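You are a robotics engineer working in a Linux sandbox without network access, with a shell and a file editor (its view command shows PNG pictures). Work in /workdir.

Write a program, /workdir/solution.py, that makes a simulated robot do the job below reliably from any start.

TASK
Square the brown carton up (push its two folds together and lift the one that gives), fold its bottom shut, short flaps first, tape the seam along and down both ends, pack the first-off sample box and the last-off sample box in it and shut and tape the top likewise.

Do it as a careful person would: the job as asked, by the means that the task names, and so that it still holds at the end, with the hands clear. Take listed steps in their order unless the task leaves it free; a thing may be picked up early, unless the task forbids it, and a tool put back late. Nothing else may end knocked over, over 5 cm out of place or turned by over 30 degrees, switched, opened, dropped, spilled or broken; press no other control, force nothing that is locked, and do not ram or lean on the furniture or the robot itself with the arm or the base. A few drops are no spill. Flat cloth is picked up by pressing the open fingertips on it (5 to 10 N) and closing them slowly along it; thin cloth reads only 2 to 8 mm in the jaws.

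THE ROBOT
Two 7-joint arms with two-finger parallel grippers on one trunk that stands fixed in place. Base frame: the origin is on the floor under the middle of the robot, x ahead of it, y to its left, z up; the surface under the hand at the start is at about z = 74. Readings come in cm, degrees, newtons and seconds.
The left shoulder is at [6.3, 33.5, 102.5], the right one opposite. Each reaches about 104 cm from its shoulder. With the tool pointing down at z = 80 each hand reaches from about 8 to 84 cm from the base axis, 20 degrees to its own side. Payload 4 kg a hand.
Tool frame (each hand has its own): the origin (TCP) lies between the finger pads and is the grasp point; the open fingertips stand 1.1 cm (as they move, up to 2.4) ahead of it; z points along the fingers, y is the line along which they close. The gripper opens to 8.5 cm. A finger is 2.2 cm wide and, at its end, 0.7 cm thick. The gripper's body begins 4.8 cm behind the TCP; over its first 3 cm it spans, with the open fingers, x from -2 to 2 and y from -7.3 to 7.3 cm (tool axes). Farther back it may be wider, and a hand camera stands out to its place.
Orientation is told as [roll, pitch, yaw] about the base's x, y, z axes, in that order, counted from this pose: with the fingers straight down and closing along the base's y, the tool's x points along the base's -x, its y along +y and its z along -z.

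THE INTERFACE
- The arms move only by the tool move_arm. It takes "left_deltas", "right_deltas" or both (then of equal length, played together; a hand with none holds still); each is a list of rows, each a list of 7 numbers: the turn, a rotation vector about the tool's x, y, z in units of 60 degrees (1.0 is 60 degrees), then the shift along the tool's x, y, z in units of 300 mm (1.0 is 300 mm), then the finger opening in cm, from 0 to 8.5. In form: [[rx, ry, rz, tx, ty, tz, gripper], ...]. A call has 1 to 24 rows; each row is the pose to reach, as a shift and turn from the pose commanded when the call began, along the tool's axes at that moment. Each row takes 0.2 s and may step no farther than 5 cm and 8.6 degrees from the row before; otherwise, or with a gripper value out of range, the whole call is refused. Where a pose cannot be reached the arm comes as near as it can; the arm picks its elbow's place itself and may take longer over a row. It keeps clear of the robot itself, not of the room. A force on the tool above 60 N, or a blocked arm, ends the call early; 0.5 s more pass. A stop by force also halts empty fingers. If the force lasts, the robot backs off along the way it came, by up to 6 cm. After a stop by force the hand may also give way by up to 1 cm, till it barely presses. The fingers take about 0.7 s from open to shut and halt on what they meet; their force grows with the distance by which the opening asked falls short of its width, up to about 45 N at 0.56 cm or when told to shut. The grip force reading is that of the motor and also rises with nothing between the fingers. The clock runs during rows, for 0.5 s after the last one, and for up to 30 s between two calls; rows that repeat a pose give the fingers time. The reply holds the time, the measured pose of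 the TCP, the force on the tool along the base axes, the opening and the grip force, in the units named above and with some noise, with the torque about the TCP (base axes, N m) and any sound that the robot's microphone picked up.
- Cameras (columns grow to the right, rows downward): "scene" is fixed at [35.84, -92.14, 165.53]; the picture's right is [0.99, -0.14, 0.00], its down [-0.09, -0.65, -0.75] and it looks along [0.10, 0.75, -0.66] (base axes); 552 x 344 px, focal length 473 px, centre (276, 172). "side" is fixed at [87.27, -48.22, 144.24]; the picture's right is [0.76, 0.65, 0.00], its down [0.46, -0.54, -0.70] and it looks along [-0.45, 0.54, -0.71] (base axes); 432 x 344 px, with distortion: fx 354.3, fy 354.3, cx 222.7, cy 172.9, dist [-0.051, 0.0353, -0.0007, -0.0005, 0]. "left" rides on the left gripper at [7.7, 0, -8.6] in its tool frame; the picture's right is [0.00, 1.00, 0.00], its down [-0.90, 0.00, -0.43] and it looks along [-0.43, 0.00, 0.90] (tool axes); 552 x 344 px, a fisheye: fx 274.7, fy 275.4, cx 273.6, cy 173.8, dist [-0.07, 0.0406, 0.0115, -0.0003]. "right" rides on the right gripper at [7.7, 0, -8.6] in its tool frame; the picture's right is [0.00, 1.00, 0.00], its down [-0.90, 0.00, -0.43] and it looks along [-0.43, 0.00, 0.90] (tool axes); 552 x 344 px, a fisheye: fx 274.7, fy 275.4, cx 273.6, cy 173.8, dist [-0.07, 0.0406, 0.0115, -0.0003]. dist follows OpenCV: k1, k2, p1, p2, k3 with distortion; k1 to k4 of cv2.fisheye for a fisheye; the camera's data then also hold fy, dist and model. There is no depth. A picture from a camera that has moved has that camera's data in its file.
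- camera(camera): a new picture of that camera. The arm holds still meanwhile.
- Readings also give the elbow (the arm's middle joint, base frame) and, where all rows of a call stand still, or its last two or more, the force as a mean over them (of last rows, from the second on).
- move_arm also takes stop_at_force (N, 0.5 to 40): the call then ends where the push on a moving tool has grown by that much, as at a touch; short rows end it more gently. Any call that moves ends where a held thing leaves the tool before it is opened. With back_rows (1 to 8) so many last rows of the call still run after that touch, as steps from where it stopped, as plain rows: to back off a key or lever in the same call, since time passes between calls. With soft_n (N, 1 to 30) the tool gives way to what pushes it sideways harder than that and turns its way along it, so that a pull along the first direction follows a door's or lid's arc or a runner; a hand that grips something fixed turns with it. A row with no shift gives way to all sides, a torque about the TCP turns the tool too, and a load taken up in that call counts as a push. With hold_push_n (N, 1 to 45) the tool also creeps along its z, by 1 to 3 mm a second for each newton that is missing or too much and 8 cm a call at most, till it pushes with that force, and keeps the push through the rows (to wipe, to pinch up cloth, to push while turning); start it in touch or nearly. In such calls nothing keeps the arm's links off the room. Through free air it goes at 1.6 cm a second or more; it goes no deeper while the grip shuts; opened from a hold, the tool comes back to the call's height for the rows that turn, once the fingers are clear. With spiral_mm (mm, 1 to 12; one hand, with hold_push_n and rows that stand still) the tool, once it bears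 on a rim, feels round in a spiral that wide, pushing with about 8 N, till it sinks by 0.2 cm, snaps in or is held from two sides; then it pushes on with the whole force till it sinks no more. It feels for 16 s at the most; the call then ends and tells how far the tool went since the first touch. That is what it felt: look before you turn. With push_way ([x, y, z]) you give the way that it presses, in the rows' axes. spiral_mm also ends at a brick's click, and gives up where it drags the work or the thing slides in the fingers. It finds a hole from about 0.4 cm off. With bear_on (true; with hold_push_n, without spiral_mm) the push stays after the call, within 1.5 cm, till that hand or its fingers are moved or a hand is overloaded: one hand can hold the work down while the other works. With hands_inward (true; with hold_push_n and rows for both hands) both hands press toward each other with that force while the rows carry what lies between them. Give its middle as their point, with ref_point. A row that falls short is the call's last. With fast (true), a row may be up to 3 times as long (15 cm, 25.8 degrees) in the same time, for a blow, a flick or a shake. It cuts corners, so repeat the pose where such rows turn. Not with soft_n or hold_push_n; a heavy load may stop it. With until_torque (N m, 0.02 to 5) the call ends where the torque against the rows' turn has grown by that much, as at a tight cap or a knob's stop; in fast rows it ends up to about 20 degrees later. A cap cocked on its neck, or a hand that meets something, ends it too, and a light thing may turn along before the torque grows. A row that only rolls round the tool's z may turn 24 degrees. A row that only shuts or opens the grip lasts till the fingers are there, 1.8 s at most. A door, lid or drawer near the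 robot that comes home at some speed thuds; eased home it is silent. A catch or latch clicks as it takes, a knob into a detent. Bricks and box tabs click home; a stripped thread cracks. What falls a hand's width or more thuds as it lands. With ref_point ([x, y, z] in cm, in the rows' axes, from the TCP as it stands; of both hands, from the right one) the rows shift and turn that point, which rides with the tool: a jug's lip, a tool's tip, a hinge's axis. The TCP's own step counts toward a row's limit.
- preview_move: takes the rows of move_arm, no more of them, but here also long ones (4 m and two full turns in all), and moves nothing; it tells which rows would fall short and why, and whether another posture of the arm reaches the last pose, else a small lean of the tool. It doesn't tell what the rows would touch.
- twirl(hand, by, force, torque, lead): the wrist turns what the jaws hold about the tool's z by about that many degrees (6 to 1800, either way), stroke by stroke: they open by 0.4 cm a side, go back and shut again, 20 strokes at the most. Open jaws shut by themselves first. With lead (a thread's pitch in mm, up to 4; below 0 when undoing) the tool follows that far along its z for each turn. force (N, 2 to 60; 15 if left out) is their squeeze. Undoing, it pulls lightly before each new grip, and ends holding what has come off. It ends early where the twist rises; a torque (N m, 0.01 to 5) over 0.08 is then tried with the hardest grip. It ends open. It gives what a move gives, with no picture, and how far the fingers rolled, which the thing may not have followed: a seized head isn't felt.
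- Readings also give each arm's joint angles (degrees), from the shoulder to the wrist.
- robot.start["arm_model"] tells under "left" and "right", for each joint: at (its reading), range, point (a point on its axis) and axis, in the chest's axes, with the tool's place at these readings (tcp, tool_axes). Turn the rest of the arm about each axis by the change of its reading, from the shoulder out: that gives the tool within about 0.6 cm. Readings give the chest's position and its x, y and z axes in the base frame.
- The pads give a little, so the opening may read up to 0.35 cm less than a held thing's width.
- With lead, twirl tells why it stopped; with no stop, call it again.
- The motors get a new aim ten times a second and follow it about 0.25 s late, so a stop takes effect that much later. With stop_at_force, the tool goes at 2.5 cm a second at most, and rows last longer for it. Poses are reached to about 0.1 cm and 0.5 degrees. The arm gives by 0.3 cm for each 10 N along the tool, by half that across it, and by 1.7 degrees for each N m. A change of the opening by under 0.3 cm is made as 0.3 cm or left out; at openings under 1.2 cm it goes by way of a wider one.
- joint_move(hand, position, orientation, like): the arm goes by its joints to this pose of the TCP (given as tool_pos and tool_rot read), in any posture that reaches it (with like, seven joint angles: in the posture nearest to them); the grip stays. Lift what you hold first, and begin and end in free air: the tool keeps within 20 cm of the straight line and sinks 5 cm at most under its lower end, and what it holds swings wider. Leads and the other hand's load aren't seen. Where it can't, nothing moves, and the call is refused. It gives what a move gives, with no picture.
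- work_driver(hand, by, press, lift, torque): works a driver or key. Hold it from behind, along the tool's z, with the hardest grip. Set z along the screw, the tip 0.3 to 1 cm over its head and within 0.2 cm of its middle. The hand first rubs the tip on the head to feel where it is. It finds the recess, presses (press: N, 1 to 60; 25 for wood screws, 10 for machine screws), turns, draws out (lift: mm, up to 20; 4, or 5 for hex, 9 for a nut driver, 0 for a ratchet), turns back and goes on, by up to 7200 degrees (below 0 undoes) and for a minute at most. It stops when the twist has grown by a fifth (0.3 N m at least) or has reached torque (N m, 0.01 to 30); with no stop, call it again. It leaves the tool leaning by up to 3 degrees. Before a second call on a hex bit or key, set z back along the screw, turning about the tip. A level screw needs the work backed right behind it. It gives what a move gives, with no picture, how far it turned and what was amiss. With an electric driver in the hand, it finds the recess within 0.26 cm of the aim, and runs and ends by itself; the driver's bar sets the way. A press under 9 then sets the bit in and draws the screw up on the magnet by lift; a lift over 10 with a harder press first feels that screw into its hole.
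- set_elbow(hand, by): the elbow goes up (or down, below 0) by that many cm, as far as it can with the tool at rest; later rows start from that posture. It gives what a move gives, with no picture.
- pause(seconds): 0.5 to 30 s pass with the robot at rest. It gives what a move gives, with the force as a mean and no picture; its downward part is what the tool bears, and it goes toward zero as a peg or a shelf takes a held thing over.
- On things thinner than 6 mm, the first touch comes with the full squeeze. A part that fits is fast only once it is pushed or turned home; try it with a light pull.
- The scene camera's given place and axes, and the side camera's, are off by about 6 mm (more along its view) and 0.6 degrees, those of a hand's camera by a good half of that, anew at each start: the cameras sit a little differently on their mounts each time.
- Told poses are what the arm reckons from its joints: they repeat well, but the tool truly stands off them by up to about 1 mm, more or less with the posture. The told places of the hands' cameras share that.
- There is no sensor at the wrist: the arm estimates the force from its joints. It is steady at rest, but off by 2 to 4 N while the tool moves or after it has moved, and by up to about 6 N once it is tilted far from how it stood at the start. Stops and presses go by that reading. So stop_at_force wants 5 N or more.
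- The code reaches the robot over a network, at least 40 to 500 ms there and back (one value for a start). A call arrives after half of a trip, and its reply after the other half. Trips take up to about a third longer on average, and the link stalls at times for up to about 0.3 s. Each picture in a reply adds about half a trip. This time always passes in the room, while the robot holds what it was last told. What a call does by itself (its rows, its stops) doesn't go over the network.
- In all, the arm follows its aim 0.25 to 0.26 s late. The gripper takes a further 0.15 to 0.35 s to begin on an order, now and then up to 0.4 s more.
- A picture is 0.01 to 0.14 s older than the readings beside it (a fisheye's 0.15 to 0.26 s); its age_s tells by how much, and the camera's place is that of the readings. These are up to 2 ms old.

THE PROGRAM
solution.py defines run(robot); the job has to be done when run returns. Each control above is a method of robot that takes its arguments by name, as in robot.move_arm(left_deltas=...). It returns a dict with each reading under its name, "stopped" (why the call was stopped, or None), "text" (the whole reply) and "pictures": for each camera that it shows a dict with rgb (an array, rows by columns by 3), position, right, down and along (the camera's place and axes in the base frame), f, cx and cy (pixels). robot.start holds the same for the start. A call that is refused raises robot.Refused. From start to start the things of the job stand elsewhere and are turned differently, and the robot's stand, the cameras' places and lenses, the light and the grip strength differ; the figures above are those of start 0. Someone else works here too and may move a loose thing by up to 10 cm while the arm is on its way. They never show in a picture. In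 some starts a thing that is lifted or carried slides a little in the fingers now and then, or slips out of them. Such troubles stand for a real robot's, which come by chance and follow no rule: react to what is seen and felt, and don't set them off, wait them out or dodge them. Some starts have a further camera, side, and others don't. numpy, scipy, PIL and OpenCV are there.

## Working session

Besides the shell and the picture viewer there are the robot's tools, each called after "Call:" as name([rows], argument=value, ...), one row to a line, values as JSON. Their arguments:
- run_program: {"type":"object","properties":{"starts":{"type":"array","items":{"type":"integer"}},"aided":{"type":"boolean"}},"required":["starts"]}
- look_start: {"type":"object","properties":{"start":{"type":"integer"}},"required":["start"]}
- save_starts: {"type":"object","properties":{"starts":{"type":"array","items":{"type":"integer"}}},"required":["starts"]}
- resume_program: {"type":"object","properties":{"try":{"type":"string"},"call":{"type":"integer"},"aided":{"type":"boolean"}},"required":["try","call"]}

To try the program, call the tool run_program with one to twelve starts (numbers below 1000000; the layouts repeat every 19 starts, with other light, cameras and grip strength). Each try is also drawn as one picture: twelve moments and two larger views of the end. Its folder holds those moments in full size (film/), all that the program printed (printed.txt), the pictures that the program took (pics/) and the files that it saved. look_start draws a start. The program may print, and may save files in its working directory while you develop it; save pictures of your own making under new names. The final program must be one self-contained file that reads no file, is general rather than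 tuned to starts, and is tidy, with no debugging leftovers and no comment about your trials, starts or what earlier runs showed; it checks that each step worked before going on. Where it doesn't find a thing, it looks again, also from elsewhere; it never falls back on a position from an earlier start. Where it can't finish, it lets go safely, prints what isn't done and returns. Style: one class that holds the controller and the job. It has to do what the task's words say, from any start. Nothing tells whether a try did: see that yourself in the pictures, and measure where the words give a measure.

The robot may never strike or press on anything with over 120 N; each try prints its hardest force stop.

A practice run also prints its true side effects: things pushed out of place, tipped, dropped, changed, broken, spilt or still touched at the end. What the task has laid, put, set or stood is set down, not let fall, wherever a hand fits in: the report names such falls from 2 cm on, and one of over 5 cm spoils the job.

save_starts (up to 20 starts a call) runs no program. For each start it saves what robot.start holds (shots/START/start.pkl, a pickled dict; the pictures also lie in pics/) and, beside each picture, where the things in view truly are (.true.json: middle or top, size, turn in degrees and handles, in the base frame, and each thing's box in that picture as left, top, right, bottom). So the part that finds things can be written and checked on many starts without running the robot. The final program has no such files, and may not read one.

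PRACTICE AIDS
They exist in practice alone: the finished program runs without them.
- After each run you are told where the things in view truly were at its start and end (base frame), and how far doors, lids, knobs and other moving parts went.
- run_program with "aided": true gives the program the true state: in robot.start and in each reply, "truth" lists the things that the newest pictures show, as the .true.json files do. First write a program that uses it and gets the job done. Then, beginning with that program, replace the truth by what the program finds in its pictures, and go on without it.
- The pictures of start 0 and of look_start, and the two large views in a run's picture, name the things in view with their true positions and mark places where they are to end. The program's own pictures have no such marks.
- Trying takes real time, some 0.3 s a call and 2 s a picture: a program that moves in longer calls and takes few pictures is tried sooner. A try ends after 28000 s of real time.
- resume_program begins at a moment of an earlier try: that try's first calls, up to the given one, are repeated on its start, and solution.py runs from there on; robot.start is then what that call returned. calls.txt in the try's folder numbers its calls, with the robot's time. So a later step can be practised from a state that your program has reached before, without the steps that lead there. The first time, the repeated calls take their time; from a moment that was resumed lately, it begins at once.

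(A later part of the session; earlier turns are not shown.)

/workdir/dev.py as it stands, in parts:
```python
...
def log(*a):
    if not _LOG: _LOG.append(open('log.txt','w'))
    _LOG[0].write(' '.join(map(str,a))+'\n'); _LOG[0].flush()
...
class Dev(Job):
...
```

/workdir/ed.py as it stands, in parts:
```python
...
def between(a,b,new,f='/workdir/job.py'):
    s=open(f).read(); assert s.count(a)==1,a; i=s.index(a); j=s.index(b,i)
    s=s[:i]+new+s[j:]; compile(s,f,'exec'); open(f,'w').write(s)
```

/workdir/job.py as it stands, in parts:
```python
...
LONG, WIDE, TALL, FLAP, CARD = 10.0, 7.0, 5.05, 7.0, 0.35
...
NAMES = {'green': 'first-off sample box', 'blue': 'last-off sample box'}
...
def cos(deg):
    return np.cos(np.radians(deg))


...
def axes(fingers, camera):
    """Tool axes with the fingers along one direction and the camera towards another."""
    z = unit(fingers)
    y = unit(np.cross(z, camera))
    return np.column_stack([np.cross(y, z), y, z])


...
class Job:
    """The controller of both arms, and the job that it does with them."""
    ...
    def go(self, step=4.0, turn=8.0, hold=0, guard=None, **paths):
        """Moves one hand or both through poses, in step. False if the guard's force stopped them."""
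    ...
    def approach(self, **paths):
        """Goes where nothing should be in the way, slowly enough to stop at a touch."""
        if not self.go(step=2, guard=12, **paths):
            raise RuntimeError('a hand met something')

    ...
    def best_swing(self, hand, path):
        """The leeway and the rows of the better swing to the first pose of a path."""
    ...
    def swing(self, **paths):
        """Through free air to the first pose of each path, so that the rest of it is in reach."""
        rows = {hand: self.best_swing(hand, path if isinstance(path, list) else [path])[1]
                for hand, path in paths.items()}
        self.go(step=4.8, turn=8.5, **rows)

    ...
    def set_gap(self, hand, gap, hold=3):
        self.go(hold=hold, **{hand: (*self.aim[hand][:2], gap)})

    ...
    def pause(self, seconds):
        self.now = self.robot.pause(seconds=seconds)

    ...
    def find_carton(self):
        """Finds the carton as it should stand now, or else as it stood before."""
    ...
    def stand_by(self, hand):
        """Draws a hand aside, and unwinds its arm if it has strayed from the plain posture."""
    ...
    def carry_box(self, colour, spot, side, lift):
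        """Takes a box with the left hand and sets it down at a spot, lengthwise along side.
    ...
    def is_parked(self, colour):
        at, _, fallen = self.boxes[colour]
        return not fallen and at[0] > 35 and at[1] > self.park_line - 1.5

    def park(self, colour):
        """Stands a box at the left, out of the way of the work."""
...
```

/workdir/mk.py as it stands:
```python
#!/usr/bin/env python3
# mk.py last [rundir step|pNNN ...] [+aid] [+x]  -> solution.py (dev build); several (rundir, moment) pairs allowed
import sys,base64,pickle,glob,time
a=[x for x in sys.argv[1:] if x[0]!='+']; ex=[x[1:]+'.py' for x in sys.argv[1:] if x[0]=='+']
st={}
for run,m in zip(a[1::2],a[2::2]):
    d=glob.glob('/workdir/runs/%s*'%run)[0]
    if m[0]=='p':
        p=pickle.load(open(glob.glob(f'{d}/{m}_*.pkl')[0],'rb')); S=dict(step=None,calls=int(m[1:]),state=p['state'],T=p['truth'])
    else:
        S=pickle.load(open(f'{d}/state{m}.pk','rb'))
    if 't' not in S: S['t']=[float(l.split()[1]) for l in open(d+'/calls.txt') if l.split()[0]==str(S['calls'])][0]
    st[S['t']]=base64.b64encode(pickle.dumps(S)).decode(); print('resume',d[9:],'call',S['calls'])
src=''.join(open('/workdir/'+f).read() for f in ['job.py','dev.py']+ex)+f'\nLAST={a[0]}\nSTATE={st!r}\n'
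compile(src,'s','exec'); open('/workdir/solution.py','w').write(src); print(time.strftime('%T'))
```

```bash
cd /workdir && cat ed.py && python3 - <<'E'
exec(open('ed.py').read())
between('''    def pack(self, colour):''','''    # ---- Squaring the carton up ----''','''    def slide_open(self, spot):
        """Takes the open carton by its near flap and slides it to a spot, its length across."""
        if np.linalg.norm(self.at - spot) < 2 and self.u @ -Y > cos(6):
            return

        def pose(at, u, lift, gap):
            grip = 2 * u - (WIDE + CARD / 2) * np.cross(Z, u) + (2 * TALL + FLAP - 1 + lift) * Z
            return at + grip, axes(-Z, u), gap

        self.stand_by('left')
        self.swing(right=[pose(self.at, self.u, 8, 4), pose(spot, -Y, 0, 0)])
        self.approach(right=pose(self.at, self.u, 0, 4))
        self.grip('right', 'flap', 0.0, CARD / 2)
        self.go(right=pose(spot, -Y, 0, 0), step=1.5, turn=4)
        del self.held['right']
        self.set_gap('right', 4)
        self.go(right=pose(spot, -Y, 8, 4))
        self.at, self.u = spot, -Y
        self.find_carton()

    def make_room(self, box):
        """Slides the open carton away from a box that lies too near it for the hand."""
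        def room(spot):
            offset = abs((box - spot) @ np.transpose([self.u, self.n]))
            return min(np.linalg.norm(np.maximum(offset - [LONG, WIDE], 0)), 11)

        if room(self.at) < 10:
            spots = [self.fold_spot + [x, y, 0] for x in range(-8, 1) for y in range(-15, 16)]
            self.slide_open(max(
                (spot for spot in spots if room(0.9 * self.at + 0.1 * spot) >= room(self.at)),
                key=lambda spot: room(spot) - 0.1 * np.linalg.norm(spot - self.at), default=self.at))

    def pack(self, colour):
        """Stands a box in one end of the carton, with the hand's camera over the other end."""
        if not self.is_parked(colour):
            self.make_room(self.boxes[colour][0])
            self.stand_by('right')
            self.park(colour)
            self.find_carton()
        self.slide_open(self.fold_spot)
        self.stand_by('right')
        end = -1 if colour == 'green' else 1
        self.carry_box(colour, self.at + 4.2 * end * self.u + 2 * CARD * Z, -end * self.u, 19.3)
        self.find_carton()

''')
E
grep -n "def slide_open" -A3 job.py; grep -h "#carton.*upright" runs/043_*/log.txt | awk '$7 ~ /^-?[0-9],-?[0-9],/ || 1' | cut -c1-80 | head -30
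```

```text
import sys
def edit(*pairs,f='/workdir/job.py'):
    s=open(f).read()
    for a,b in zip(pairs[::2],pairs[1::2]):
        assert s.count(a)==1,(s.count(a),a)
        s=s.replace(a,b)
    compile(s,f,'exec'); open(f,'w').write(s)
def between(a,b,new,f='/workdir/job.py'):
    s=open(f).read(); assert s.count(a)==1,a; i=s.index(a); j=s.index(b,i)
    s=s[:i]+new+s[j:]; compile(s,f,'exec'); open(f,'w').write(s)
806:    def slide_open(self, spot):
807-        """Takes the open carton by its near flap and slides it to a spot, its length across."""
808-        if np.linalg.norm(self.at - spot) < 2 and self.u @ -Y > cos(6):
809-            return
   #carton 243 upright 44.1,-4.0 -90 W89 3,2,-1,0 q0.96 err -0.10,-0.03 0.1
   #carton 263 upright 44.1,-4.0 -90 W89 4,2,-1,-0 q0.96 err -0.09,-0.01 0.0
   #carton 283 upright 44.1,-4.0 -90 W89 4,1,-0,-1 q0.95 err -0.05,0.02 -0.2
   #carton 293 upright 44.1,-4.0 -90 W89 73,70,-1,0 q0.96 err -0.08,-0.02 -0.2
   #carton 310 upright 44.0,-4.0 -90 W90 88,88,52,41 q0.97 err -0.10,-0.08 -0.4
   #carton 321 upright 43.0,-0.0 -150 W90 94,95,50,42 q0.97 err -0.13,-0.01 -0.3
   #carton 386 upright 42.9,-0.1 -150 W90 92,91,106,91 q0.97 err -0.13,-0.00 -0.
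   #carton 297 upright 43.8,-3.8 -90 W90 4,3,0,-1 q0.96 err -0.14,0.23 -0.0
   #carton 317 upright 43.7,-3.8 -90 W90 4,3,0,-2 q0.95 err -0.18,0.23 0.1
   #carton 337 upright 43.7,-3.8 -90 W90 4,2,0,-2 q0.95 err -0.20,0.19 0.1
   #carton 347 upright 43.6,-3.8 -90 W90 74,74,-0,-1 q0.95 err -0.27,0.22 -0.2
   #carton 364 upright 43.3,-3.9 -90 W90 94,94,52,42 q0.89 err -0.34,0.15 -0.1
   #carton 375 upright 43.1,-0.1 -150 W90 95,95,50,41 q0.97 err -0.16,0.19 -0.4
   #carton 406 upright 43.0,-0.2 -150 W90 95,98,55,53 q0.97 err -0.20,0.11 -0.0
   #carton 452 upright 43.0,-0.2 -150 W90 92,88,56,52 q0.97 err -0.23,0.06 0.0
   #carton 481 upright 43.0,-0.2 -150 W90 90,90,54,53 q0.97 err -0.18,0.14 -0.4
   #carton 511 upright 43.0,-0.2 -150 W90 88,91,54,53 q0.97 err -0.21,0.12 0.1
   #carton 541 upright 43.1,-0.1 -150 W90 92,89,55,54 q0.97 err -0.16,0.15 0.0
   #carton 604 upright 43.3,-0.1 -150 W90 90,97,105,92 q0.97 err -0.15,0.15 0.1
   #carton 257 upright 44.0,-4.0 -91 W89 1,5,-0,-0 q0.96 err -0.06,0.09 -0.3
   #carton 275 upright 44.0,-4.0 -91 W89 2,4,-0,-1 q0.96 err -0.08,0.10 -0.6
   #carton 305 upright 44.0,-4.0 -91 W90 1,5,-0,-0 q0.96 err -0.06,0.04 -0.5
   #carton 325 upright 44.0,-3.9 -91 W89 2,4,-0,-1 q0.95 err -0.05,0.13 -0.6
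   #carton 345 upright 44.0,-4.0 -91 W89 2,4,-0,-1 q0.95 err -0.07,0.11 -0.7
   #carton 355 upright 44.1,-4.0 -91 W89 72,71,-0,-1 q0.95 err -0.05,0.06 -0.6
   #carton 372 upright 44.3,-3.9 -91 W89 93,90,53,42 q0.97 err 0.01,0.11 -0.7
   #carton 383 upright 42.9,0.1 -150 W89 95,89,53,42 q0.97 err -0.12,0.12 -0.3
   #carton 449 upright 43.0,0.1 -150 W89 90,91,109,89 q0.98 err -0.09,0.18 -0.3
   #carton 254 upright 43.9,-3.8 -89 W90 4,2,0,0 q0.93 err 0.05,0.24 0.8
   #carton 276 upright 43.9,-3.7 -89 W91 4,3,1,1 q0.93 err 0.00,0.32 0.8
```

```bash
cd /workdir && cp x.py x_gun.py && cat > x.py <<'E'
_swing=Job.swing; DROPS={}
def _drop_swing(s,**paths):
    name=s.held.get('left',[''])[0]
    if name in NAMES.values() and s.stance=='upright' and isinstance(paths.get('left'),list) and paths['left'][0][0][1]<10:
        k=DROPS[name]=DROPS.get(name,0)+1
        if k<=2:
            rng=np.random.default_rng(int(abs(s.gun_home[0][0]*100 if s.gun_home else 1))+len(name)*7+k)
            y=rng.uniform(17,24) if k==1 else rng.uniform(12,19) if 'last' in name else rng.uniform(19,24)
            rows=s.best_swing('left',paths['left'])[1]; del s.held['left']
            rows=[(p,R,g if p[1]>y else g+1.5) for p,R,g in rows]
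            s.go(step=4.8,turn=8.5,left=rows); s.pause(1); t=s.robot.cur.get(name)
            log('== drop',name,'%.1f'%y,'call',s.robot.n,t and (t['centre'],t['yaw'],t['tilt']))
            raise RuntimeError('test drop')
    _swing(s,**paths)
Dev.swing=_drop_swing
E
./mk.py 14 +x
```

```text
21:15:49
```

Call:
run_program(starts=[71,65,72,73,75,76,78,81], aided=true)

```text
start 71: the program ran to its end; ended at 1455 s after 678 calls; force stops 0; side effects: none; picture: runs/046_start71/film.png
truly, at the start (base frame, cm): brown carton middle [51.1, -7.4, 74.2], turned -96.0 degrees; first-off sample box middle [40.2, 11.1, 77.4], turned 1.0 degrees; brown carton inside top [46.7, -6.9, 81.3], turned -96.0 degrees; last-off sample box middle [55.5, 20.7, 77.4], turned 162.0 degrees; brown carton back wall middle [49.7, -21.3, 75.1], turned to 178.0 degrees (shut 90.0, open 0.0); brown carton back top flap middle [58.3, -22.2, 75.1], turned to 0.0 degrees (shut 90.0, open 0.0); brown carton left wall middle [51.4, -4.4, 74.8], turned to 2.0 degrees (shut 90.0, open 0.0); brown carton back bottom flap middle [41.1, -20.4, 75.1], turned to 0.0 degrees (shut 90.0, open 0.0); brown carton front top flap middle [59.7, -8.2, 74.2], turned to 0.0 degrees (shut 90.0, open 0.0); brown carton left top flap middle [59.6, -5.2, 74.8], turned to 0.0 degrees (shut 90.0, open 0.0); brown carton front bottom flap middle [42.5, -6.5, 74.2], turned to 0.0 degrees (shut 90.0, open 0.0); brown carton left bottom flap middle [43.2, -3.5, 74.8], turned to 0.0 degrees (shut 90.0, open 0.0); leaflet middle [76.2, -5.7, 87.3], turned -102.0 degrees; red tape gun middle [56.2, -48.4, 76.9], turned 33.0 degrees
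truly, at the end (base frame, cm): brown carton middle [51.3, -4.0, 79.2], turned -90.0 degrees; first-off sample box middle [44.2, 0.4, 78.1], turned -89.0 degrees; brown carton inside top [44.1, -4.0, 74.8], turned -90.0 degrees; last-off sample box middle [44.1, -7.7, 78.1], turned 90.0 degrees; brown carton left top flap middle [44.1, 2.6, 84.1], turned to 86.7 degrees (shut 90.0, open 0.0); brown carton right top flap middle [44.2, -10.6, 84.1], turned to 86.5 degrees (shut 90.0, open 0.0); brown carton back top flap middle [39.3, -4.0, 87.0], turned to 40.6 degrees (shut 90.0, open 0.0); brown carton front top flap middle [48.6, -4.0, 86.7], turned to 48.9 degrees (shut 90.0, open 0.0); brown carton right wall middle [44.2, -14.2, 79.2], turned to 89.8 degrees (shut 90.0, open 0.0); brown carton left wall middle [44.1, 6.2, 79.2], turned to 89.8 degrees (shut 90.0, open 0.0); brown carton back wall middle [36.9, -4.0, 79.2], turned to 90.2 degrees (shut 90.0, open 0.0); brown carton left bottom flap middle [44.1, 2.6, 74.5], turned to 89.7 degrees (shut 90.0, open 0.0); brown carton right bottom flap middle [44.2, -10.6, 74.5], turned to 89.7 degrees (shut 90.0, open 0.0); brown carton front bottom flap middle [47.7, -4.0, 74.2], turned to 90.0 degrees (shut 90.0, open 0.0); brown carton back bottom flap middle [40.5, -4.0, 74.2], turned to 90.0 degrees (shut 90.0, open 0.0); leaflet middle [76.2, -5.7, 87.3], turned -102.0 degrees
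truly, parts that move: brown carton back wall turns from 90 (shut) to 0 (open) degrees: 178 at the start, 45 to 178 on the way, 90.2 at the end; brown carton back top flap turns from 90 (shut) to 0 (open) degrees: 0 at the start, -0.1 to 71.1 on the way, 40.6 at the end; brown carton left wall turns from 90 (shut) to 0 (open) degrees: 2 at the start, 2 to 135 on the way, 89.8 at the end; brown carton back bottom flap turns from 90 (shut) to 0 (open) degrees: 0 at the start, 0 to 90.3 on the way, 90 at the end; brown carton front top flap turns from 90 (shut) to 0 (open) degrees: 0 at the start, -0.2 to 88.5 on the way, 48.9 at the end; brown carton left top flap turns from 90 (shut) to 0 (open) degrees: 0 at the start, 0 to 105.4 on the way, 86.7 at the end; brown carton front bottom flap turns from 90 (shut) to 0 (open) degrees: 0 at the start, 0 to 90.3 on the way, 90 at the end; brown carton left bottom flap turns from 90 (shut) to 0 (open) degrees: 0 at the start, 0 to 111.7 on the way, 89.7 at the end
While trying to pack the first-off sample box: the first-off sample box is not in the fingers.
While trying to pack the first-off sample box: test drop.
While trying to pack the first-off sample box: the first-off sample box is not in the fingers.
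While trying to pack the first-off sample box: the first-off sample box is not in the fingers.
While trying to pack the first-off sample box: test drop.
While trying to pack the last-off sample box: test drop.
While trying to pack the last-off sample box: test drop.

start 65: the program ran to its end; ended at 1254 s after 576 calls; force stops 0; side effects: none; picture: runs/046_start65/film.png
truly, at the start (base frame, cm): brown carton middle [56.1, -2.6, 74.2], turned -106.0 degrees; first-off sample box middle [43.5, 25.0, 77.4], turned -2.0 degrees; brown carton inside top [51.9, -1.4, 81.3], turned -106.0 degrees; last-off sample box middle [49.2, 13.7, 77.4], turned 87.0 degrees; brown carton back wall middle [52.3, -16.1, 75.1], turned to 178.0 degrees (shut 90.0, open 0.0); brown carton right wall middle [51.5, -19.0, 74.4], turned to 2.0 degrees (shut 90.0, open 0.0); brown carton back bottom flap middle [44.0, -13.7, 75.1], turned to 0.0 degrees (shut 90.0, open 0.0); brown carton back top flap middle [60.6, -18.4, 75.1], turned to 0.0 degrees (shut 90.0, open 0.0); brown carton right bottom flap middle [43.5, -16.7, 74.4], turned to -0.0 degrees (shut 90.0, open 0.0); brown carton right top flap middle [59.4, -21.2, 74.4], turned to -0.0 degrees (shut 90.0, open 0.0); brown carton left wall middle [57.0, 0.3, 74.8], turned to 2.0 degrees (shut 90.0, open 0.0); brown carton front bottom flap middle [47.8, -0.2, 74.2], turned to 0.0 degrees (shut 90.0, open 0.0); brown carton front top flap middle [64.4, -5.0, 74.2], turned to 0.0 degrees (shut 90.0, open 0.0); brown carton left bottom flap middle [49.0, 2.6, 74.8], turned to 0.0 degrees (shut 90.0, open 0.0); brown carton left top flap middle [64.9, -2.0, 74.8], turned to 0.0 degrees (shut 90.0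, open 0.0); leaflet middle [80.7, -1.5, 87.3], turned -98.0 degrees
truly, at the end (base frame, cm): brown carton middle [51.2, -4.0, 79.2], turned -90.0 degrees; first-off sample box middle [44.0, 0.2, 78.1], turned 90.0 degrees; brown carton inside top [44.0, -4.0, 74.8], turned -90.0 degrees; last-off sample box middle [43.8, -8.0, 78.1], turned 90.0 degrees; brown carton right top flap middle [43.9, -10.7, 84.1], turned to 86.4 degrees (shut 90.0, open 0.0); brown carton left top flap middle [44.0, 2.6, 84.1], turned to 86.8 degrees (shut 90.0, open 0.0); brown carton back top flap middle [39.1, -4.1, 87.0], turned to 40.6 degrees (shut 90.0, open 0.0); brown carton front top flap middle [48.5, -4.0, 86.6], turned to 49.0 degrees (shut 90.0, open 0.0); brown carton right wall middle [43.9, -14.2, 79.2], turned to 89.7 degrees (shut 90.0, open 0.0); brown carton left wall middle [44.0, 6.1, 79.2], turned to 89.7 degrees (shut 90.0, open 0.0); brown carton back wall middle [36.8, -4.0, 79.2], turned to 90.3 degrees (shut 90.0, open 0.0); brown carton right bottom flap middle [43.9, -10.7, 74.5], turned to 89.7 degrees (shut 90.0, open 0.0); brown carton left bottom flap middle [44.0, 2.6, 74.5], turned to 89.7 degrees (shut 90.0, open 0.0); brown carton back bottom flap middle [40.4, -4.1, 74.2], turned to 90.0 degrees (shut 90.0, open 0.0); brown carton front bottom flap middle [47.6, -4.0, 74.2], turned to 90.0 degrees (shut 90.0, open 0.0); red tape gun middle [47.6, -42.9, 76.9], turned 12.0 degrees
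truly, parts that move: brown carton back wall turns from 90 (shut) to 0 (open) degrees: 178 at the start, 45 to 178 on the way, 90.3 at the end; brown carton right wall turns from 90 (shut) to 0 (open) degrees: 2 at the start, 2 to 135 on the way, 89.7 at the end; brown carton back bottom flap turns from 90 (shut) to 0 (open) degrees: 0 at the start, 0 to 90.3 on the way, 90 at the end; brown carton back top flap turns from 90 (shut) to 0 (open) degrees: 0 at the start, -0.7 to 71.1 on the way, 40.6 at the end; brown carton right bottom flap turns from 90 (shut) to 0 (open) degrees: -0 at the start, -0 to 114.5 on the way, 89.7 at the end; brown carton right top flap turns from 90 (shut) to 0 (open) degrees: -0 at the start, -0 to 104.4 on the way, 86.4 at the end; brown carton left wall turns from 90 (shut) to 0 (open) degrees: 2 at the start, 2 to 135 on the way, 89.7 at the end; brown carton front bottom flap turns from 90 (shut) to 0 (open) degrees: 0 at the start, 0 to 90.3 on the way, 90 at the end
While trying to fold the long bottom flaps: the flap is not in the fingers.
While trying to pack the first-off sample box: test drop.
While trying to pack the first-off sample box: test drop.
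While trying to pack the last-off sample box: test drop.
While trying to pack the last-off sample box: test drop.

start 72: the program ran to its end; ended at 1333 s after 570 calls; force stops 0; side effects: none; picture: runs/046_start72/film.png
truly, at the start (base frame, cm): brown carton middle [49.2, -5.4, 74.2], turned -98.0 degrees; first-off sample box middle [32.6, 16.9, 77.4], turned -65.0 degrees; brown carton inside top [44.8, -4.7, 81.3], turned -98.0 degrees; last-off sample box middle [50.3, 10.3, 77.4], turned 28.0 degrees; brown carton back wall middle [47.1, -19.2, 75.1], turned to 178.0 degrees (shut 90.0, open 0.0); brown carton back top flap middle [55.7, -20.5, 75.1], turned to 0.0 degrees (shut 90.0, open 0.0); brown carton right wall middle [46.7, -22.2, 74.4], turned to 2.0 degrees (shut 90.0, open 0.0); brown carton right top flap middle [54.9, -23.4, 74.4], turned to -0.0 degrees (shut 90.0, open 0.0); brown carton back bottom flap middle [38.6, -17.9, 75.1], turned to 0.0 degrees (shut 90.0, open 0.0); brown carton right bottom flap middle [38.5, -21.0, 74.4], turned to -0.0 degrees (shut 90.0, open 0.0); brown carton front top flap middle [57.7, -6.6, 74.2], turned to 0.0 degrees (shut 90.0, open 0.0); brown carton left wall middle [49.6, -2.4, 74.8], turned to 2.0 degrees (shut 90.0, open 0.0); brown carton left top flap middle [57.8, -3.6, 74.8], turned to 0.0 degrees (shut 90.0, open 0.0); brown carton front bottom flap middle [40.6, -4.1, 74.2], turned to 0.0 degrees (shut 90.0, open 0.0); brown carton left bottom flap middle [41.5, -1.2, 74.8], turned to 0.0 degrees (shut 90.0, open 0.0); leaflet middle [77.4, -4.6, 87.3], turned -96.0 degrees
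truly, at the end (base frame, cm): brown carton middle [51.2, -4.0, 79.2], turned -90.0 degrees; first-off sample box middle [44.0, 0.6, 78.1], turned 90.0 degrees; brown carton inside top [44.0, -4.0, 74.8], turned -90.0 degrees; last-off sample box middle [44.2, -8.4, 78.1], turned 90.0 degrees; brown carton right top flap middle [44.0, -10.7, 84.1], turned to 86.4 degrees (shut 90.0, open 0.0); brown carton left top flap middle [44.0, 2.6, 84.1], turned to 86.8 degrees (shut 90.0, open 0.0); brown carton back top flap middle [39.2, -4.1, 87.0], turned to 40.6 degrees (shut 90.0, open 0.0); brown carton front top flap middle [48.5, -4.0, 86.7], turned to 48.6 degrees (shut 90.0, open 0.0); brown carton right wall middle [44.0, -14.2, 79.2], turned to 89.7 degrees (shut 90.0, open 0.0); brown carton left wall middle [44.0, 6.1, 79.2], turned to 89.7 degrees (shut 90.0, open 0.0); brown carton back wall middle [36.8, -4.1, 79.2], turned to 90.3 degrees (shut 90.0, open 0.0); brown carton right bottom flap middle [44.0, -10.7, 74.5], turned to 89.7 degrees (shut 90.0, open 0.0); brown carton left bottom flap middle [44.0, 2.6, 74.5], turned to 89.7 degrees (shut 90.0, open 0.0); brown carton back bottom flap middle [40.4, -4.1, 74.2], turned to 90.0 degrees (shut 90.0, open 0.0); brown carton front bottom flap middle [47.6, -4.0, 74.2], turned to 90.0 degrees (shut 90.0, open 0.0); leaflet middle [77.4, -4.6, 87.3], turned -96.0 degrees
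truly, parts that move: brown carton back wall turns from 90 (shut) to 0 (open) degrees: 178 at the start, 45.3 to 178 on the way, 90.3 at the end; brown carton back top flap turns from 90 (shut) to 0 (open) degrees: 0 at the start, -0.2 to 71.1 on the way, 40.6 at the end; brown carton right wall turns from 90 (shut) to 0 (open) degrees: 2 at the start, 2 to 134.7 on the way, 89.7 at the end; brown carton right top flap turns from 90 (shut) to 0 (open) degrees: -0 at the start, -0 to 105.1 on the way, 86.4 at the end; brown carton back bottom flap turns from 90 (shut) to 0 (open) degrees: 0 at the start, 0 to 90.3 on the way, 90 at the end; brown carton right bottom flap turns from 90 (shut) to 0 (open) degrees: -0 at the start, -0 to 112.7 on the way, 89.7 at the end; brown carton front top flap turns from 90 (shut) to 0 (open) degrees: 0 at the start, 0 to 88 on the way, 48.6 at the end; brown carton left wall turns from 90 (shut) to 0 (open) degrees: 2 at the start, 2 to 134.7 on the way, 89.7 at the end
While trying to pack the first-off sample box: test drop.
While trying to pack the first-off sample box: test drop.
While trying to pack the last-off sample box: test drop.
While trying to pack the last-off sample box: test drop.

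start 73: the program ran to its end; ended at 1608 s after 670 calls; force stops 0; side effects: none; picture: runs/046_start73/film.png
truly, at the start (base frame, cm): brown carton middle [52.4, -9.5, 74.2], turned -82.0 degrees; first-off sample box middle [51.1, 8.9, 77.4], turned -48.0 degrees; brown carton inside top [48.0, -10.2, 81.3], turned -82.0 degrees; last-off sample box middle [33.7, 4.4, 77.4], turned 169.0 degrees; brown carton back bottom flap middle [45.8, -24.6, 75.1], turned to 0.0 degrees (shut 90.0, open 0.0); brown carton back wall middle [54.4, -23.4, 75.1], turned to 178.0 degrees (shut 90.0, open 0.0); red tape gun middle [43.7, -42.8, 76.9], turned 9.0 degrees; brown carton back top flap middle [62.9, -22.2, 75.1], turned to 0.0 degrees (shut 90.0, open 0.0); brown carton front bottom flap middle [43.9, -10.7, 74.2], turned to 0.0 degrees (shut 90.0, open 0.0); brown carton left bottom flap middle [43.8, -7.7, 74.8], turned to 0.0 degrees (shut 90.0, open 0.0); brown carton left wall middle [52.0, -6.6, 74.8], turned to 2.0 degrees (shut 90.0, open 0.0); brown carton left top flap middle [60.1, -5.4, 74.8], turned to 0.0 degrees (shut 90.0, open 0.0); brown carton front top flap middle [60.9, -8.3, 74.2], turned to 0.0 degrees (shut 90.0, open 0.0); leaflet middle [77.7, -7.1, 87.3], turned -85.0 degrees
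truly, at the end (base frame, cm): brown carton middle [51.2, -4.1, 79.2], turned -89.0 degrees; first-off sample box middle [44.0, 0.0, 78.1], turned -89.0 degrees; brown carton inside top [44.1, -4.2, 74.8], turned -89.0 degrees; last-off sample box middle [44.2, -8.2, 78.1], turned 92.0 degrees; brown carton right top flap middle [44.2, -10.8, 84.1], turned to 86.7 degrees (shut 90.0, open 0.0); brown carton left top flap middle [43.9, 2.4, 84.1], turned to 86.4 degrees (shut 90.0, open 0.0); brown carton back top flap middle [39.2, -4.2, 87.0], turned to 40.5 degrees (shut 90.0, open 0.0); brown carton front top flap middle [48.6, -4.1, 86.7], turned to 48.5 degrees (shut 90.0, open 0.0); brown carton right wall middle [44.2, -14.4, 79.2], turned to 90.1 degrees (shut 90.0, open 0.0); brown carton left wall middle [43.9, 6.0, 79.2], turned to 90.1 degrees (shut 90.0, open 0.0); brown carton back wall middle [36.9, -4.3, 79.2], turned to 89.9 degrees (shut 90.0, open 0.0); brown carton right bottom flap middle [44.2, -10.8, 74.5], turned to 89.7 degrees (shut 90.0, open 0.0); brown carton left bottom flap middle [43.9, 2.4, 74.5], turned to 89.7 degrees (shut 90.0, open 0.0); brown carton back bottom flap middle [40.4, -4.2, 74.2], turned to 90.0 degrees (shut 90.0, open 0.0); brown carton front bottom flap middle [47.7, -4.1, 74.2], turned to 90.0 degrees (shut 90.0, open 0.0); red tape gun middle [43.6, -42.8, 76.9], turned 8.0 degrees
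truly, parts that move: brown carton back bottom flap turns from 90 (shut) to 0 (open) degrees: 0 at the start, 0 to 90.3 on the way, 90 at the end; brown carton back wall turns from 90 (shut) to 0 (open) degrees: 178 at the start, 45.3 to 178 on the way, 89.9 at the end; brown carton back top flap turns from 90 (shut) to 0 (open) degrees: 0 at the start, -0.5 to 70.9 on the way, 40.5 at the end; brown carton front bottom flap turns from 90 (shut) to 0 (open) degrees: 0 at the start, 0 to 90.3 on the way, 90 at the end; brown carton left bottom flap turns from 90 (shut) to 0 (open) degrees: 0 at the start, 0 to 112.7 on the way, 89.7 at the end; brown carton left wall turns from 90 (shut) to 0 (open) degrees: 2 at the start, 2 to 134.7 on the way, 90.1 at the end; brown carton left top flap turns from 90 (shut) to 0 (open) degrees: 0 at the start, 0 to 103.7 on the way, 86.4 at the end; brown carton front top flap turns from 90 (shut) to 0 (open) degrees: 0 at the start, 0 to 88.1 on the way, 48.5 at the end
While trying to move the boxes out of the way: the first-off sample box is not in the fingers.
While trying to pack the first-off sample box: test drop.
While trying to pack the first-off sample box: the first-off sample box is not in the fingers.
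While trying to pack the first-off sample box: test drop.
While trying to pack the first-off sample box: the first-off sample box is not in the fingers.
While trying to pack the last-off sample box: test drop.
While trying to pack the last-off sample box: test drop.
While trying to pack the last-off sample box: the last-off sample box is not in the fingers.

start 75: the program ran to its end; ended at 1573 s after 684 calls; force stops 0; side effects: none; picture: runs/046_start75/film.png
truly, at the start (base frame, cm): brown carton middle [46.2, -22.8, 74.2], turned -111.0 degrees; first-off sample box middle [45.6, -2.3, 77.4], turned 12.0 degrees; brown carton inside top [42.0, -21.2, 81.3], turned -111.0 degrees; last-off sample box middle [55.7, 0.7, 77.4], turned -97.0 degrees; brown carton back top flap middle [49.3, -39.0, 75.1], turned to 0.0 degrees (shut 90.0, open 0.0); brown carton right top flap middle [47.8, -41.7, 74.4], turned to -0.0 degrees (shut 90.0, open 0.0); brown carton back wall middle [41.2, -35.9, 75.1], turned to 178.0 degrees (shut 90.0, open 0.0); brown carton right wall middle [40.1, -38.7, 74.4], turned to 2.0 degrees (shut 90.0, open 0.0); red tape gun middle [53.8, -58.5, 76.9], turned 2.0 degrees; brown carton back bottom flap middle [33.1, -32.8, 75.1], turned to 0.0 degrees (shut 90.0, open 0.0); brown carton right bottom flap middle [32.4, -35.8, 74.4], turned to -0.0 degrees (shut 90.0, open 0.0); brown carton front top flap middle [54.3, -25.9, 74.2], turned to 0.0 degrees (shut 90.0, open 0.0); brown carton left top flap middle [55.0, -23.0, 74.8], turned to 0.0 degrees (shut 90.0, open 0.0); brown carton left wall middle [47.3, -20.0, 74.8], turned to 2.0 degrees (shut 90.0, open 0.0); brown carton front bottom flap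 middle [38.2, -19.8, 74.2], turned to 0.0 degrees (shut 90.0, open 0.0); brown carton left bottom flap middle [39.6, -17.1, 74.8], turned to 0.0 degrees (shut 90.0, open 0.0)
truly, at the end (base frame, cm): brown carton middle [51.5, -4.1, 79.2], turned -90.0 degrees; first-off sample box middle [44.4, -0.2, 78.1], turned -90.0 degrees; brown carton inside top [44.3, -4.1, 74.8], turned -90.0 degrees; last-off sample box middle [44.5, -8.1, 78.1], turned -90.0 degrees; brown carton right top flap middle [44.3, -10.7, 84.1], turned to 86.6 degrees (shut 90.0, open 0.0); brown carton left top flap middle [44.2, 2.5, 84.1], turned to 86.5 degrees (shut 90.0, open 0.0); brown carton back top flap middle [39.4, -4.1, 87.0], turned to 40.8 degrees (shut 90.0, open 0.0); brown carton front top flap middle [48.8, -4.1, 86.7], turned to 48.6 degrees (shut 90.0, open 0.0); brown carton right wall middle [44.3, -14.3, 79.2], turned to 90.0 degrees (shut 90.0, open 0.0); brown carton left wall middle [44.2, 6.1, 79.2], turned to 90.0 degrees (shut 90.0, open 0.0); brown carton back wall middle [37.1, -4.1, 79.2], turned to 90.0 degrees (shut 90.0, open 0.0); brown carton right bottom flap middle [44.3, -10.7, 74.5], turned to 89.7 degrees (shut 90.0, open 0.0); brown carton left bottom flap middle [44.2, 2.5, 74.5], turned to 89.7 degrees (shut 90.0, open 0.0); brown carton back bottom flap middle [40.6, -4.1, 74.2], turned to 90.0 degrees (shut 90.0, open 0.0); brown carton front bottom flap middle [47.9, -4.1, 74.2], turned to 90.0 degrees (shut 90.0, open 0.0)
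truly, parts that move: brown carton back top flap turns from 90 (shut) to 0 (open) degrees: 0 at the start, 0 to 71.3 on the way, 40.8 at the end; brown carton right top flap turns from 90 (shut) to 0 (open) degrees: -0 at the start, -0 to 105.5 on the way, 86.6 at the end; brown carton back wall turns from 90 (shut) to 0 (open) degrees: 178 at the start, 45.1 to 178 on the way, 90 at the end; brown carton right wall turns from 90 (shut) to 0 (open) degrees: 2 at the start, 2 to 134.9 on the way, 90 at the end; brown carton back bottom flap turns from 90 (shut) to 0 (open) degrees: 0 at the start, 0 to 90.3 on the way, 90 at the end; brown carton right bottom flap turns from 90 (shut) to 0 (open) degrees: -0 at the start, -0 to 112.9 on the way, 89.7 at the end; brown carton front top flap turns from 90 (shut) to 0 (open) degrees: 0 at the start, -0.7 to 88.1 on the way, 48.6 at the end; brown carton left top flap turns from 90 (shut) to 0 (open) degrees: 0 at the start, 0 to 104.4 on the way, 86.5 at the end
While trying to move the boxes out of the way: the last-off sample box is not in the fingers.
While trying to tape the bottom: the tape gun does not sit right in the fingers.
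While trying to pack the first-off sample box: test drop.
While trying to pack the first-off sample box: test drop.
While trying to pack the last-off sample box: test drop.
While trying to pack the last-off sample box: test drop.
While trying to pack the last-off sample box: the last-off sample box is not in the fingers.

start 76: the program ran to its end; ended at 1432 s after 681 calls; force stops 0; side effects: none; picture: runs/046_start76/film.png
truly, at the start (base frame, cm): brown carton middle [49.0, -4.4, 74.2], turned -98.0 degrees; first-off sample box middle [48.6, 21.0, 77.4], turned -154.0 degrees; brown carton inside top [44.6, -3.8, 81.3], turned -98.0 degrees; last-off sample box middle [38.9, 23.1, 77.4], turned 178.0 degrees; brown carton back wall middle [47.0, -18.3, 75.1], turned to 178.0 degrees (shut 90.0, open 0.0); brown carton back bottom flap middle [38.5, -17.1, 75.1], turned to 0.0 degrees (shut 90.0, open 0.0); brown carton left wall middle [49.4, -1.4, 74.8], turned to 2.0 degrees (shut 90.0, open 0.0); brown carton front bottom flap middle [40.5, -3.2, 74.2], turned to 0.0 degrees (shut 90.0, open 0.0); brown carton left bottom flap middle [41.3, -0.3, 74.8], turned to 0.0 degrees (shut 90.0, open 0.0); brown carton right wall middle [46.6, -21.3, 74.4], turned to 2.0 degrees (shut 90.0, open 0.0); brown carton right bottom flap middle [38.5, -20.1, 74.4], turned to -0.0 degrees (shut 90.0, open 0.0); brown carton back top flap middle [55.6, -19.5, 75.1], turned to 0.0 degrees (shut 90.0, open 0.0); brown carton left top flap middle [57.6, -2.6, 74.8], turned to 0.0 degrees (shut 90.0, open 0.0); brown carton front top flap middle [57.6, -5.6, 74.2], turned to 0.0 degrees (shut 90.0, open 0.0); red tape gun middle [49.1, -38.4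, 76.9], turned 24.0 degrees; leaflet middle [78.2, 6.1, 87.3], turned -78.0 degrees
truly, at the end (base frame, cm): brown carton middle [51.5, -4.4, 79.2], turned -91.0 degrees; first-off sample box middle [44.4, 0.9, 78.1], turned -92.0 degrees; brown carton inside top [44.3, -4.2, 74.8], turned -91.0 degrees; last-off sample box middle [44.1, -8.3, 78.1], turned 88.0 degrees; brown carton right top flap middle [44.2, -10.9, 84.1], turned to 86.6 degrees (shut 90.0, open 0.0); brown carton left top flap middle [44.4, 2.4, 84.1], turned to 86.5 degrees (shut 90.0, open 0.0); brown carton back top flap middle [39.4, -4.1, 87.0], turned to 40.5 degrees (shut 90.0, open 0.0); brown carton front top flap middle [48.8, -4.3, 86.7], turned to 48.5 degrees (shut 90.0, open 0.0); brown carton right wall middle [44.1, -14.4, 79.2], turned to 90.0 degrees (shut 90.0, open 0.0); brown carton left wall middle [44.5, 6.0, 79.2], turned to 90.0 degrees (shut 90.0, open 0.0); brown carton back wall middle [37.1, -4.1, 79.2], turned to 90.0 degrees (shut 90.0, open 0.0); brown carton right bottom flap middle [44.2, -10.8, 74.5], turned to 89.7 degrees (shut 90.0, open 0.0); brown carton left bottom flap middle [44.4, 2.4, 74.5], turned to 89.7 degrees (shut 90.0, open 0.0); brown carton back bottom flap middle [40.7, -4.1, 74.2], turned to 90.0 degrees (shut 90.0, open 0.0); brown carton front bottom flap middle [47.9, -4.3, 74.2], turned to 90.0 degrees (shut 90.0, open 0.0); leaflet middle [78.2, 6.1, 87.3], turned -78.0 degrees
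truly, parts that move: brown carton back wall turns from 90 (shut) to 0 (open) degrees: 178 at the start, 49.9 to 178 on the way, 90 at the end; brown carton back bottom flap turns from 90 (shut) to 0 (open) degrees: 0 at the start, 0 to 90.4 on the way, 90 at the end; brown carton left wall turns from 90 (shut) to 0 (open) degrees: 2 at the start, 2 to 130.1 on the way, 90 at the end; brown carton front bottom flap turns from 90 (shut) to 0 (open) degrees: 0 at the start, -0.1 to 90.3 on the way, 90 at the end; brown carton left bottom flap turns from 90 (shut) to 0 (open) degrees: 0 at the start, 0 to 112.2 on the way, 89.7 at the end; brown carton right wall turns from 90 (shut) to 0 (open) degrees: 2 at the start, 2 to 130.1 on the way, 90 at the end; brown carton right bottom flap turns from 90 (shut) to 0 (open) degrees: -0 at the start, -0 to 106.6 on the way, 89.7 at the end; brown carton back top flap turns from 90 (shut) to 0 (open) degrees: 0 at the start, -1.1 to 71 on the way, 40.5 at the end
While trying to pack the first-off sample box: test drop.
While trying to pack the first-off sample box: test drop.
While trying to pack the first-off sample box: the first-off sample box is not in the fingers.
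While trying to pack the last-off sample box: the last-off sample box is not in the fingers.
While trying to pack the last-off sample box: test drop.
While trying to pack the last-off sample box: the last-off sample box is not in the fingers.
While trying to pack the last-off sample box: test drop.

start 78: the program ran to its end; ended at 1657 s after 737 calls; force stops 0; side effects: none; picture: runs/046_start78/film.png
truly, at the start (base frame, cm): brown carton middle [35.5, -13.6, 74.2], turned -69.0 degrees; first-off sample box middle [41.3, 3.1, 77.4], turned -35.0 degrees; brown carton inside top [31.3, -15.2, 81.3], turned -69.0 degrees; last-off sample box middle [38.7, 18.6, 77.4], turned 14.0 degrees; brown carton back top flap middle [48.5, -23.6, 75.1], turned to 0.0 degrees (shut 90.0, open 0.0); red tape gun middle [39.1, -46.6, 76.9], turned 5.0 degrees; brown carton back wall middle [40.5, -26.7, 75.1], turned to 178.0 degrees (shut 90.0, open 0.0); brown carton back bottom flap middle [32.4, -29.7, 75.1], turned to 0.0 degrees (shut 90.0, open 0.0); leaflet middle [72.7, -12.5, 87.3], turned -80.0 degrees; brown carton front top flap middle [43.5, -10.5, 74.2], turned to 0.0 degrees (shut 90.0, open 0.0); brown carton left top flap middle [42.1, -7.8, 74.8], turned to 0.0 degrees (shut 90.0, open 0.0); brown carton left wall middle [34.4, -10.8, 74.8], turned to 2.0 degrees (shut 90.0, open 0.0); brown carton front bottom flap middle [27.4, -16.7, 74.2], turned to 0.0 degrees (shut 90.0, open 0.0); brown carton left bottom flap middle [26.7, -13.7, 74.8], turned to 0.0 degrees (shut 90.0, open 0.0)
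truly, at the end (base frame, cm): brown carton middle [50.6, -3.9, 79.2], turned -89.0 degrees; first-off sample box middle [43.5, 1.1, 78.1], turned 91.0 degrees; brown carton inside top [43.4, -4.0, 74.8], turned -89.0 degrees; last-off sample box middle [43.4, -8.0, 78.1], turned -89.0 degrees; brown carton left top flap middle [43.3, 2.6, 84.1], turned to 86.8 degrees (shut 90.0, open 0.0); brown carton right top flap middle [43.5, -10.7, 84.1], turned to 86.5 degrees (shut 90.0, open 0.0); brown carton back top flap middle [38.5, -4.2, 87.0], turned to 40.2 degrees (shut 90.0, open 0.0); brown carton front top flap middle [47.9, -4.0, 86.6], turned to 49.1 degrees (shut 90.0, open 0.0); brown carton left wall middle [43.2, 6.1, 79.2], turned to 89.7 degrees (shut 90.0, open 0.0); brown carton right wall middle [43.6, -14.2, 79.2], turned to 89.7 degrees (shut 90.0, open 0.0); brown carton back wall middle [36.2, -4.2, 79.2], turned to 90.3 degrees (shut 90.0, open 0.0); brown carton left bottom flap middle [43.3, 2.6, 74.5], turned to 89.7 degrees (shut 90.0, open 0.0); brown carton right bottom flap middle [43.5, -10.7, 74.5], turned to 89.7 degrees (shut 90.0, open 0.0); brown carton front bottom flap middle [47.0, -4.0, 74.2], turned to 90.0 degrees (shut 90.0, open 0.0); brown carton back bottom flap middle [39.8, -4.1, 74.2], turned to 90.0 degrees (shut 90.0, open 0.0); leaflet middle [72.7, -12.5, 87.3], turned -80.0 degrees
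truly, parts that move: brown carton back top flap turns from 90 (shut) to 0 (open) degrees: 0 at the start, -0.9 to 70.5 on the way, 40.2 at the end; brown carton back wall turns from 90 (shut) to 0 (open) degrees: 178 at the start, 45.4 to 178 on the way, 90.3 at the end; brown carton back bottom flap turns from 90 (shut) to 0 (open) degrees: 0 at the start, 0 to 90.4 on the way, 90 at the end; brown carton front top flap turns from 90 (shut) to 0 (open) degrees: 0 at the start, 0 to 89.2 on the way, 49.1 at the end; brown carton left top flap turns from 90 (shut) to 0 (open) degrees: 0 at the start, 0 to 105.3 on the way, 86.8 at the end; brown carton left wall turns from 90 (shut) to 0 (open) degrees: 2 at the start, 2 to 134.6 on the way, 89.7 at the end; brown carton front bottom flap turns from 90 (shut) to 0 (open) degrees: 0 at the start, -0.3 to 90.3 on the way, 90 at the end; brown carton left bottom flap turns from 90 (shut) to 0 (open) degrees: 0 at the start, 0 to 112.4 on the way, 89.7 at the end
While trying to pack the first-off sample box: test drop.
While trying to pack the first-off sample box: the first-off sample box is not in the fingers.
While trying to pack the first-off sample box: the first-off sample box is not in the fingers.
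While trying to pack the first-off sample box: the first-off sample box is not in the fingers.
While trying to pack the first-off sample box: test drop.
While trying to pack the first-off sample box: the first-off sample box is not in the fingers.
While trying to pack the last-off sample box: test drop.
While trying to pack the last-off sample box: test drop.

start 81: the program ran to its end; ended at 1339 s after 575 calls; force stops 0; side effects: none; picture: runs/046_start81/film.png
truly, at the start (base frame, cm): brown carton middle [38.8, 1.1, 74.2], turned -84.0 degrees; first-off sample box middle [28.3, 19.4, 77.4], turned -178.0 degrees; brown carton inside top [34.4, 0.6, 81.3], turned -84.0 degrees; last-off sample box middle [54.0, 26.7, 77.4], turned -103.0 degrees; brown carton back top flap middle [48.9, -11.9, 75.1], turned to 0.0 degrees (shut 90.0, open 0.0); brown carton back wall middle [40.3, -12.8, 75.1], turned to 178.0 degrees (shut 90.0, open 0.0); brown carton right wall middle [40.6, -15.8, 74.4], turned to 2.0 degrees (shut 90.0, open 0.0); red tape gun middle [44.3, -30.2, 76.9], turned 27.0 degrees; brown carton front top flap middle [47.4, 2.0, 74.2], turned to 0.0 degrees (shut 90.0, open 0.0); leaflet middle [75.8, -1.1, 87.3], turned -91.0 degrees; brown carton left top flap middle [46.7, 5.0, 74.8], turned to 0.0 degrees (shut 90.0, open 0.0); brown carton back bottom flap middle [31.7, -13.7, 75.1], turned to 0.0 degrees (shut 90.0, open 0.0); brown carton right bottom flap middle [32.4, -16.7, 74.4], turned to -0.0 degrees (shut 90.0, open 0.0); brown carton left wall middle [38.5, 4.1, 74.8], turned to 2.0 degrees (shut 90.0, open 0.0); brown carton front bottom flap middle [30.2, 0.2, 74.2], turned to 0.0 degrees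 (shut 90.0, open 0.0); brown carton left bottom flap middle [30.3, 3.2, 74.8], turned to 0.0 degrees (shut 90.0, open 0.0)
truly, at the end (base frame, cm): brown carton middle [51.4, -6.0, 79.2], turned -90.0 degrees; first-off sample box middle [44.4, -1.8, 78.1], turned 91.0 degrees; brown carton inside top [44.2, -6.1, 74.8], turned -90.0 degrees; last-off sample box middle [44.4, -10.2, 78.1], turned -90.0 degrees; brown carton right top flap middle [44.2, -12.7, 84.1], turned to 86.4 degrees (shut 90.0, open 0.0); brown carton left top flap middle [44.2, 0.5, 84.1], turned to 86.8 degrees (shut 90.0, open 0.0); brown carton back top flap middle [39.3, -6.2, 87.0], turned to 40.6 degrees (shut 90.0, open 0.0); brown carton front top flap middle [48.7, -6.0, 86.7], turned to 48.8 degrees (shut 90.0, open 0.0); brown carton right wall middle [44.3, -16.3, 79.2], turned to 89.7 degrees (shut 90.0, open 0.0); brown carton left wall middle [44.1, 4.1, 79.2], turned to 89.7 degrees (shut 90.0, open 0.0); brown carton back wall middle [37.0, -6.2, 79.2], turned to 90.3 degrees (shut 90.0, open 0.0); brown carton right bottom flap middle [44.2, -12.7, 74.5], turned to 89.7 degrees (shut 90.0, open 0.0); brown carton left bottom flap middle [44.2, 0.5, 74.5], turned to 89.7 degrees (shut 90.0, open 0.0); brown carton back bottom flap middle [40.6, -6.2, 74.2], turned to 90.0 degrees (shut 90.0, open 0.0); brown carton front bottom flap middle [47.8, -6.0, 74.2], turned to 90.0 degrees (shut 90.0, open 0.0); leaflet middle [75.8, -1.1, 87.3], turned -91.0 degrees
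truly, parts that move: brown carton back top flap turns from 90 (shut) to 0 (open) degrees: 0 at the start, -0.2 to 71.1 on the way, 40.6 at the end; brown carton back wall turns from 90 (shut) to 0 (open) degrees: 178 at the start, 45.5 to 178 on the way, 90.3 at the end; brown carton right wall turns from 90 (shut) to 0 (open) degrees: 2 at the start, 2 to 134.5 on the way, 89.7 at the end; brown carton front top flap turns from 90 (shut) to 0 (open) degrees: 0 at the start, 0 to 88.3 on the way, 48.8 at the end; brown carton left top flap turns from 90 (shut) to 0 (open) degrees: 0 at the start, 0 to 104.4 on the way, 86.8 at the end; brown carton back bottom flap turns from 90 (shut) to 0 (open) degrees: 0 at the start, 0 to 90.3 on the way, 90 at the end; brown carton right bottom flap turns from 90 (shut) to 0 (open) degrees: -0 at the start, -0 to 112.7 on the way, 89.7 at the end; brown carton left wall turns from 90 (shut) to 0 (open) degrees: 2 at the start, 2 to 134.5 on the way, 89.7 at the end
While trying to square the carton up: a hand met something.
While trying to pack the first-off sample box: test drop.
While trying to pack the first-off sample box: test drop.
While trying to pack the last-off sample box: test drop.
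While trying to pack the last-off sample box: test drop.
```

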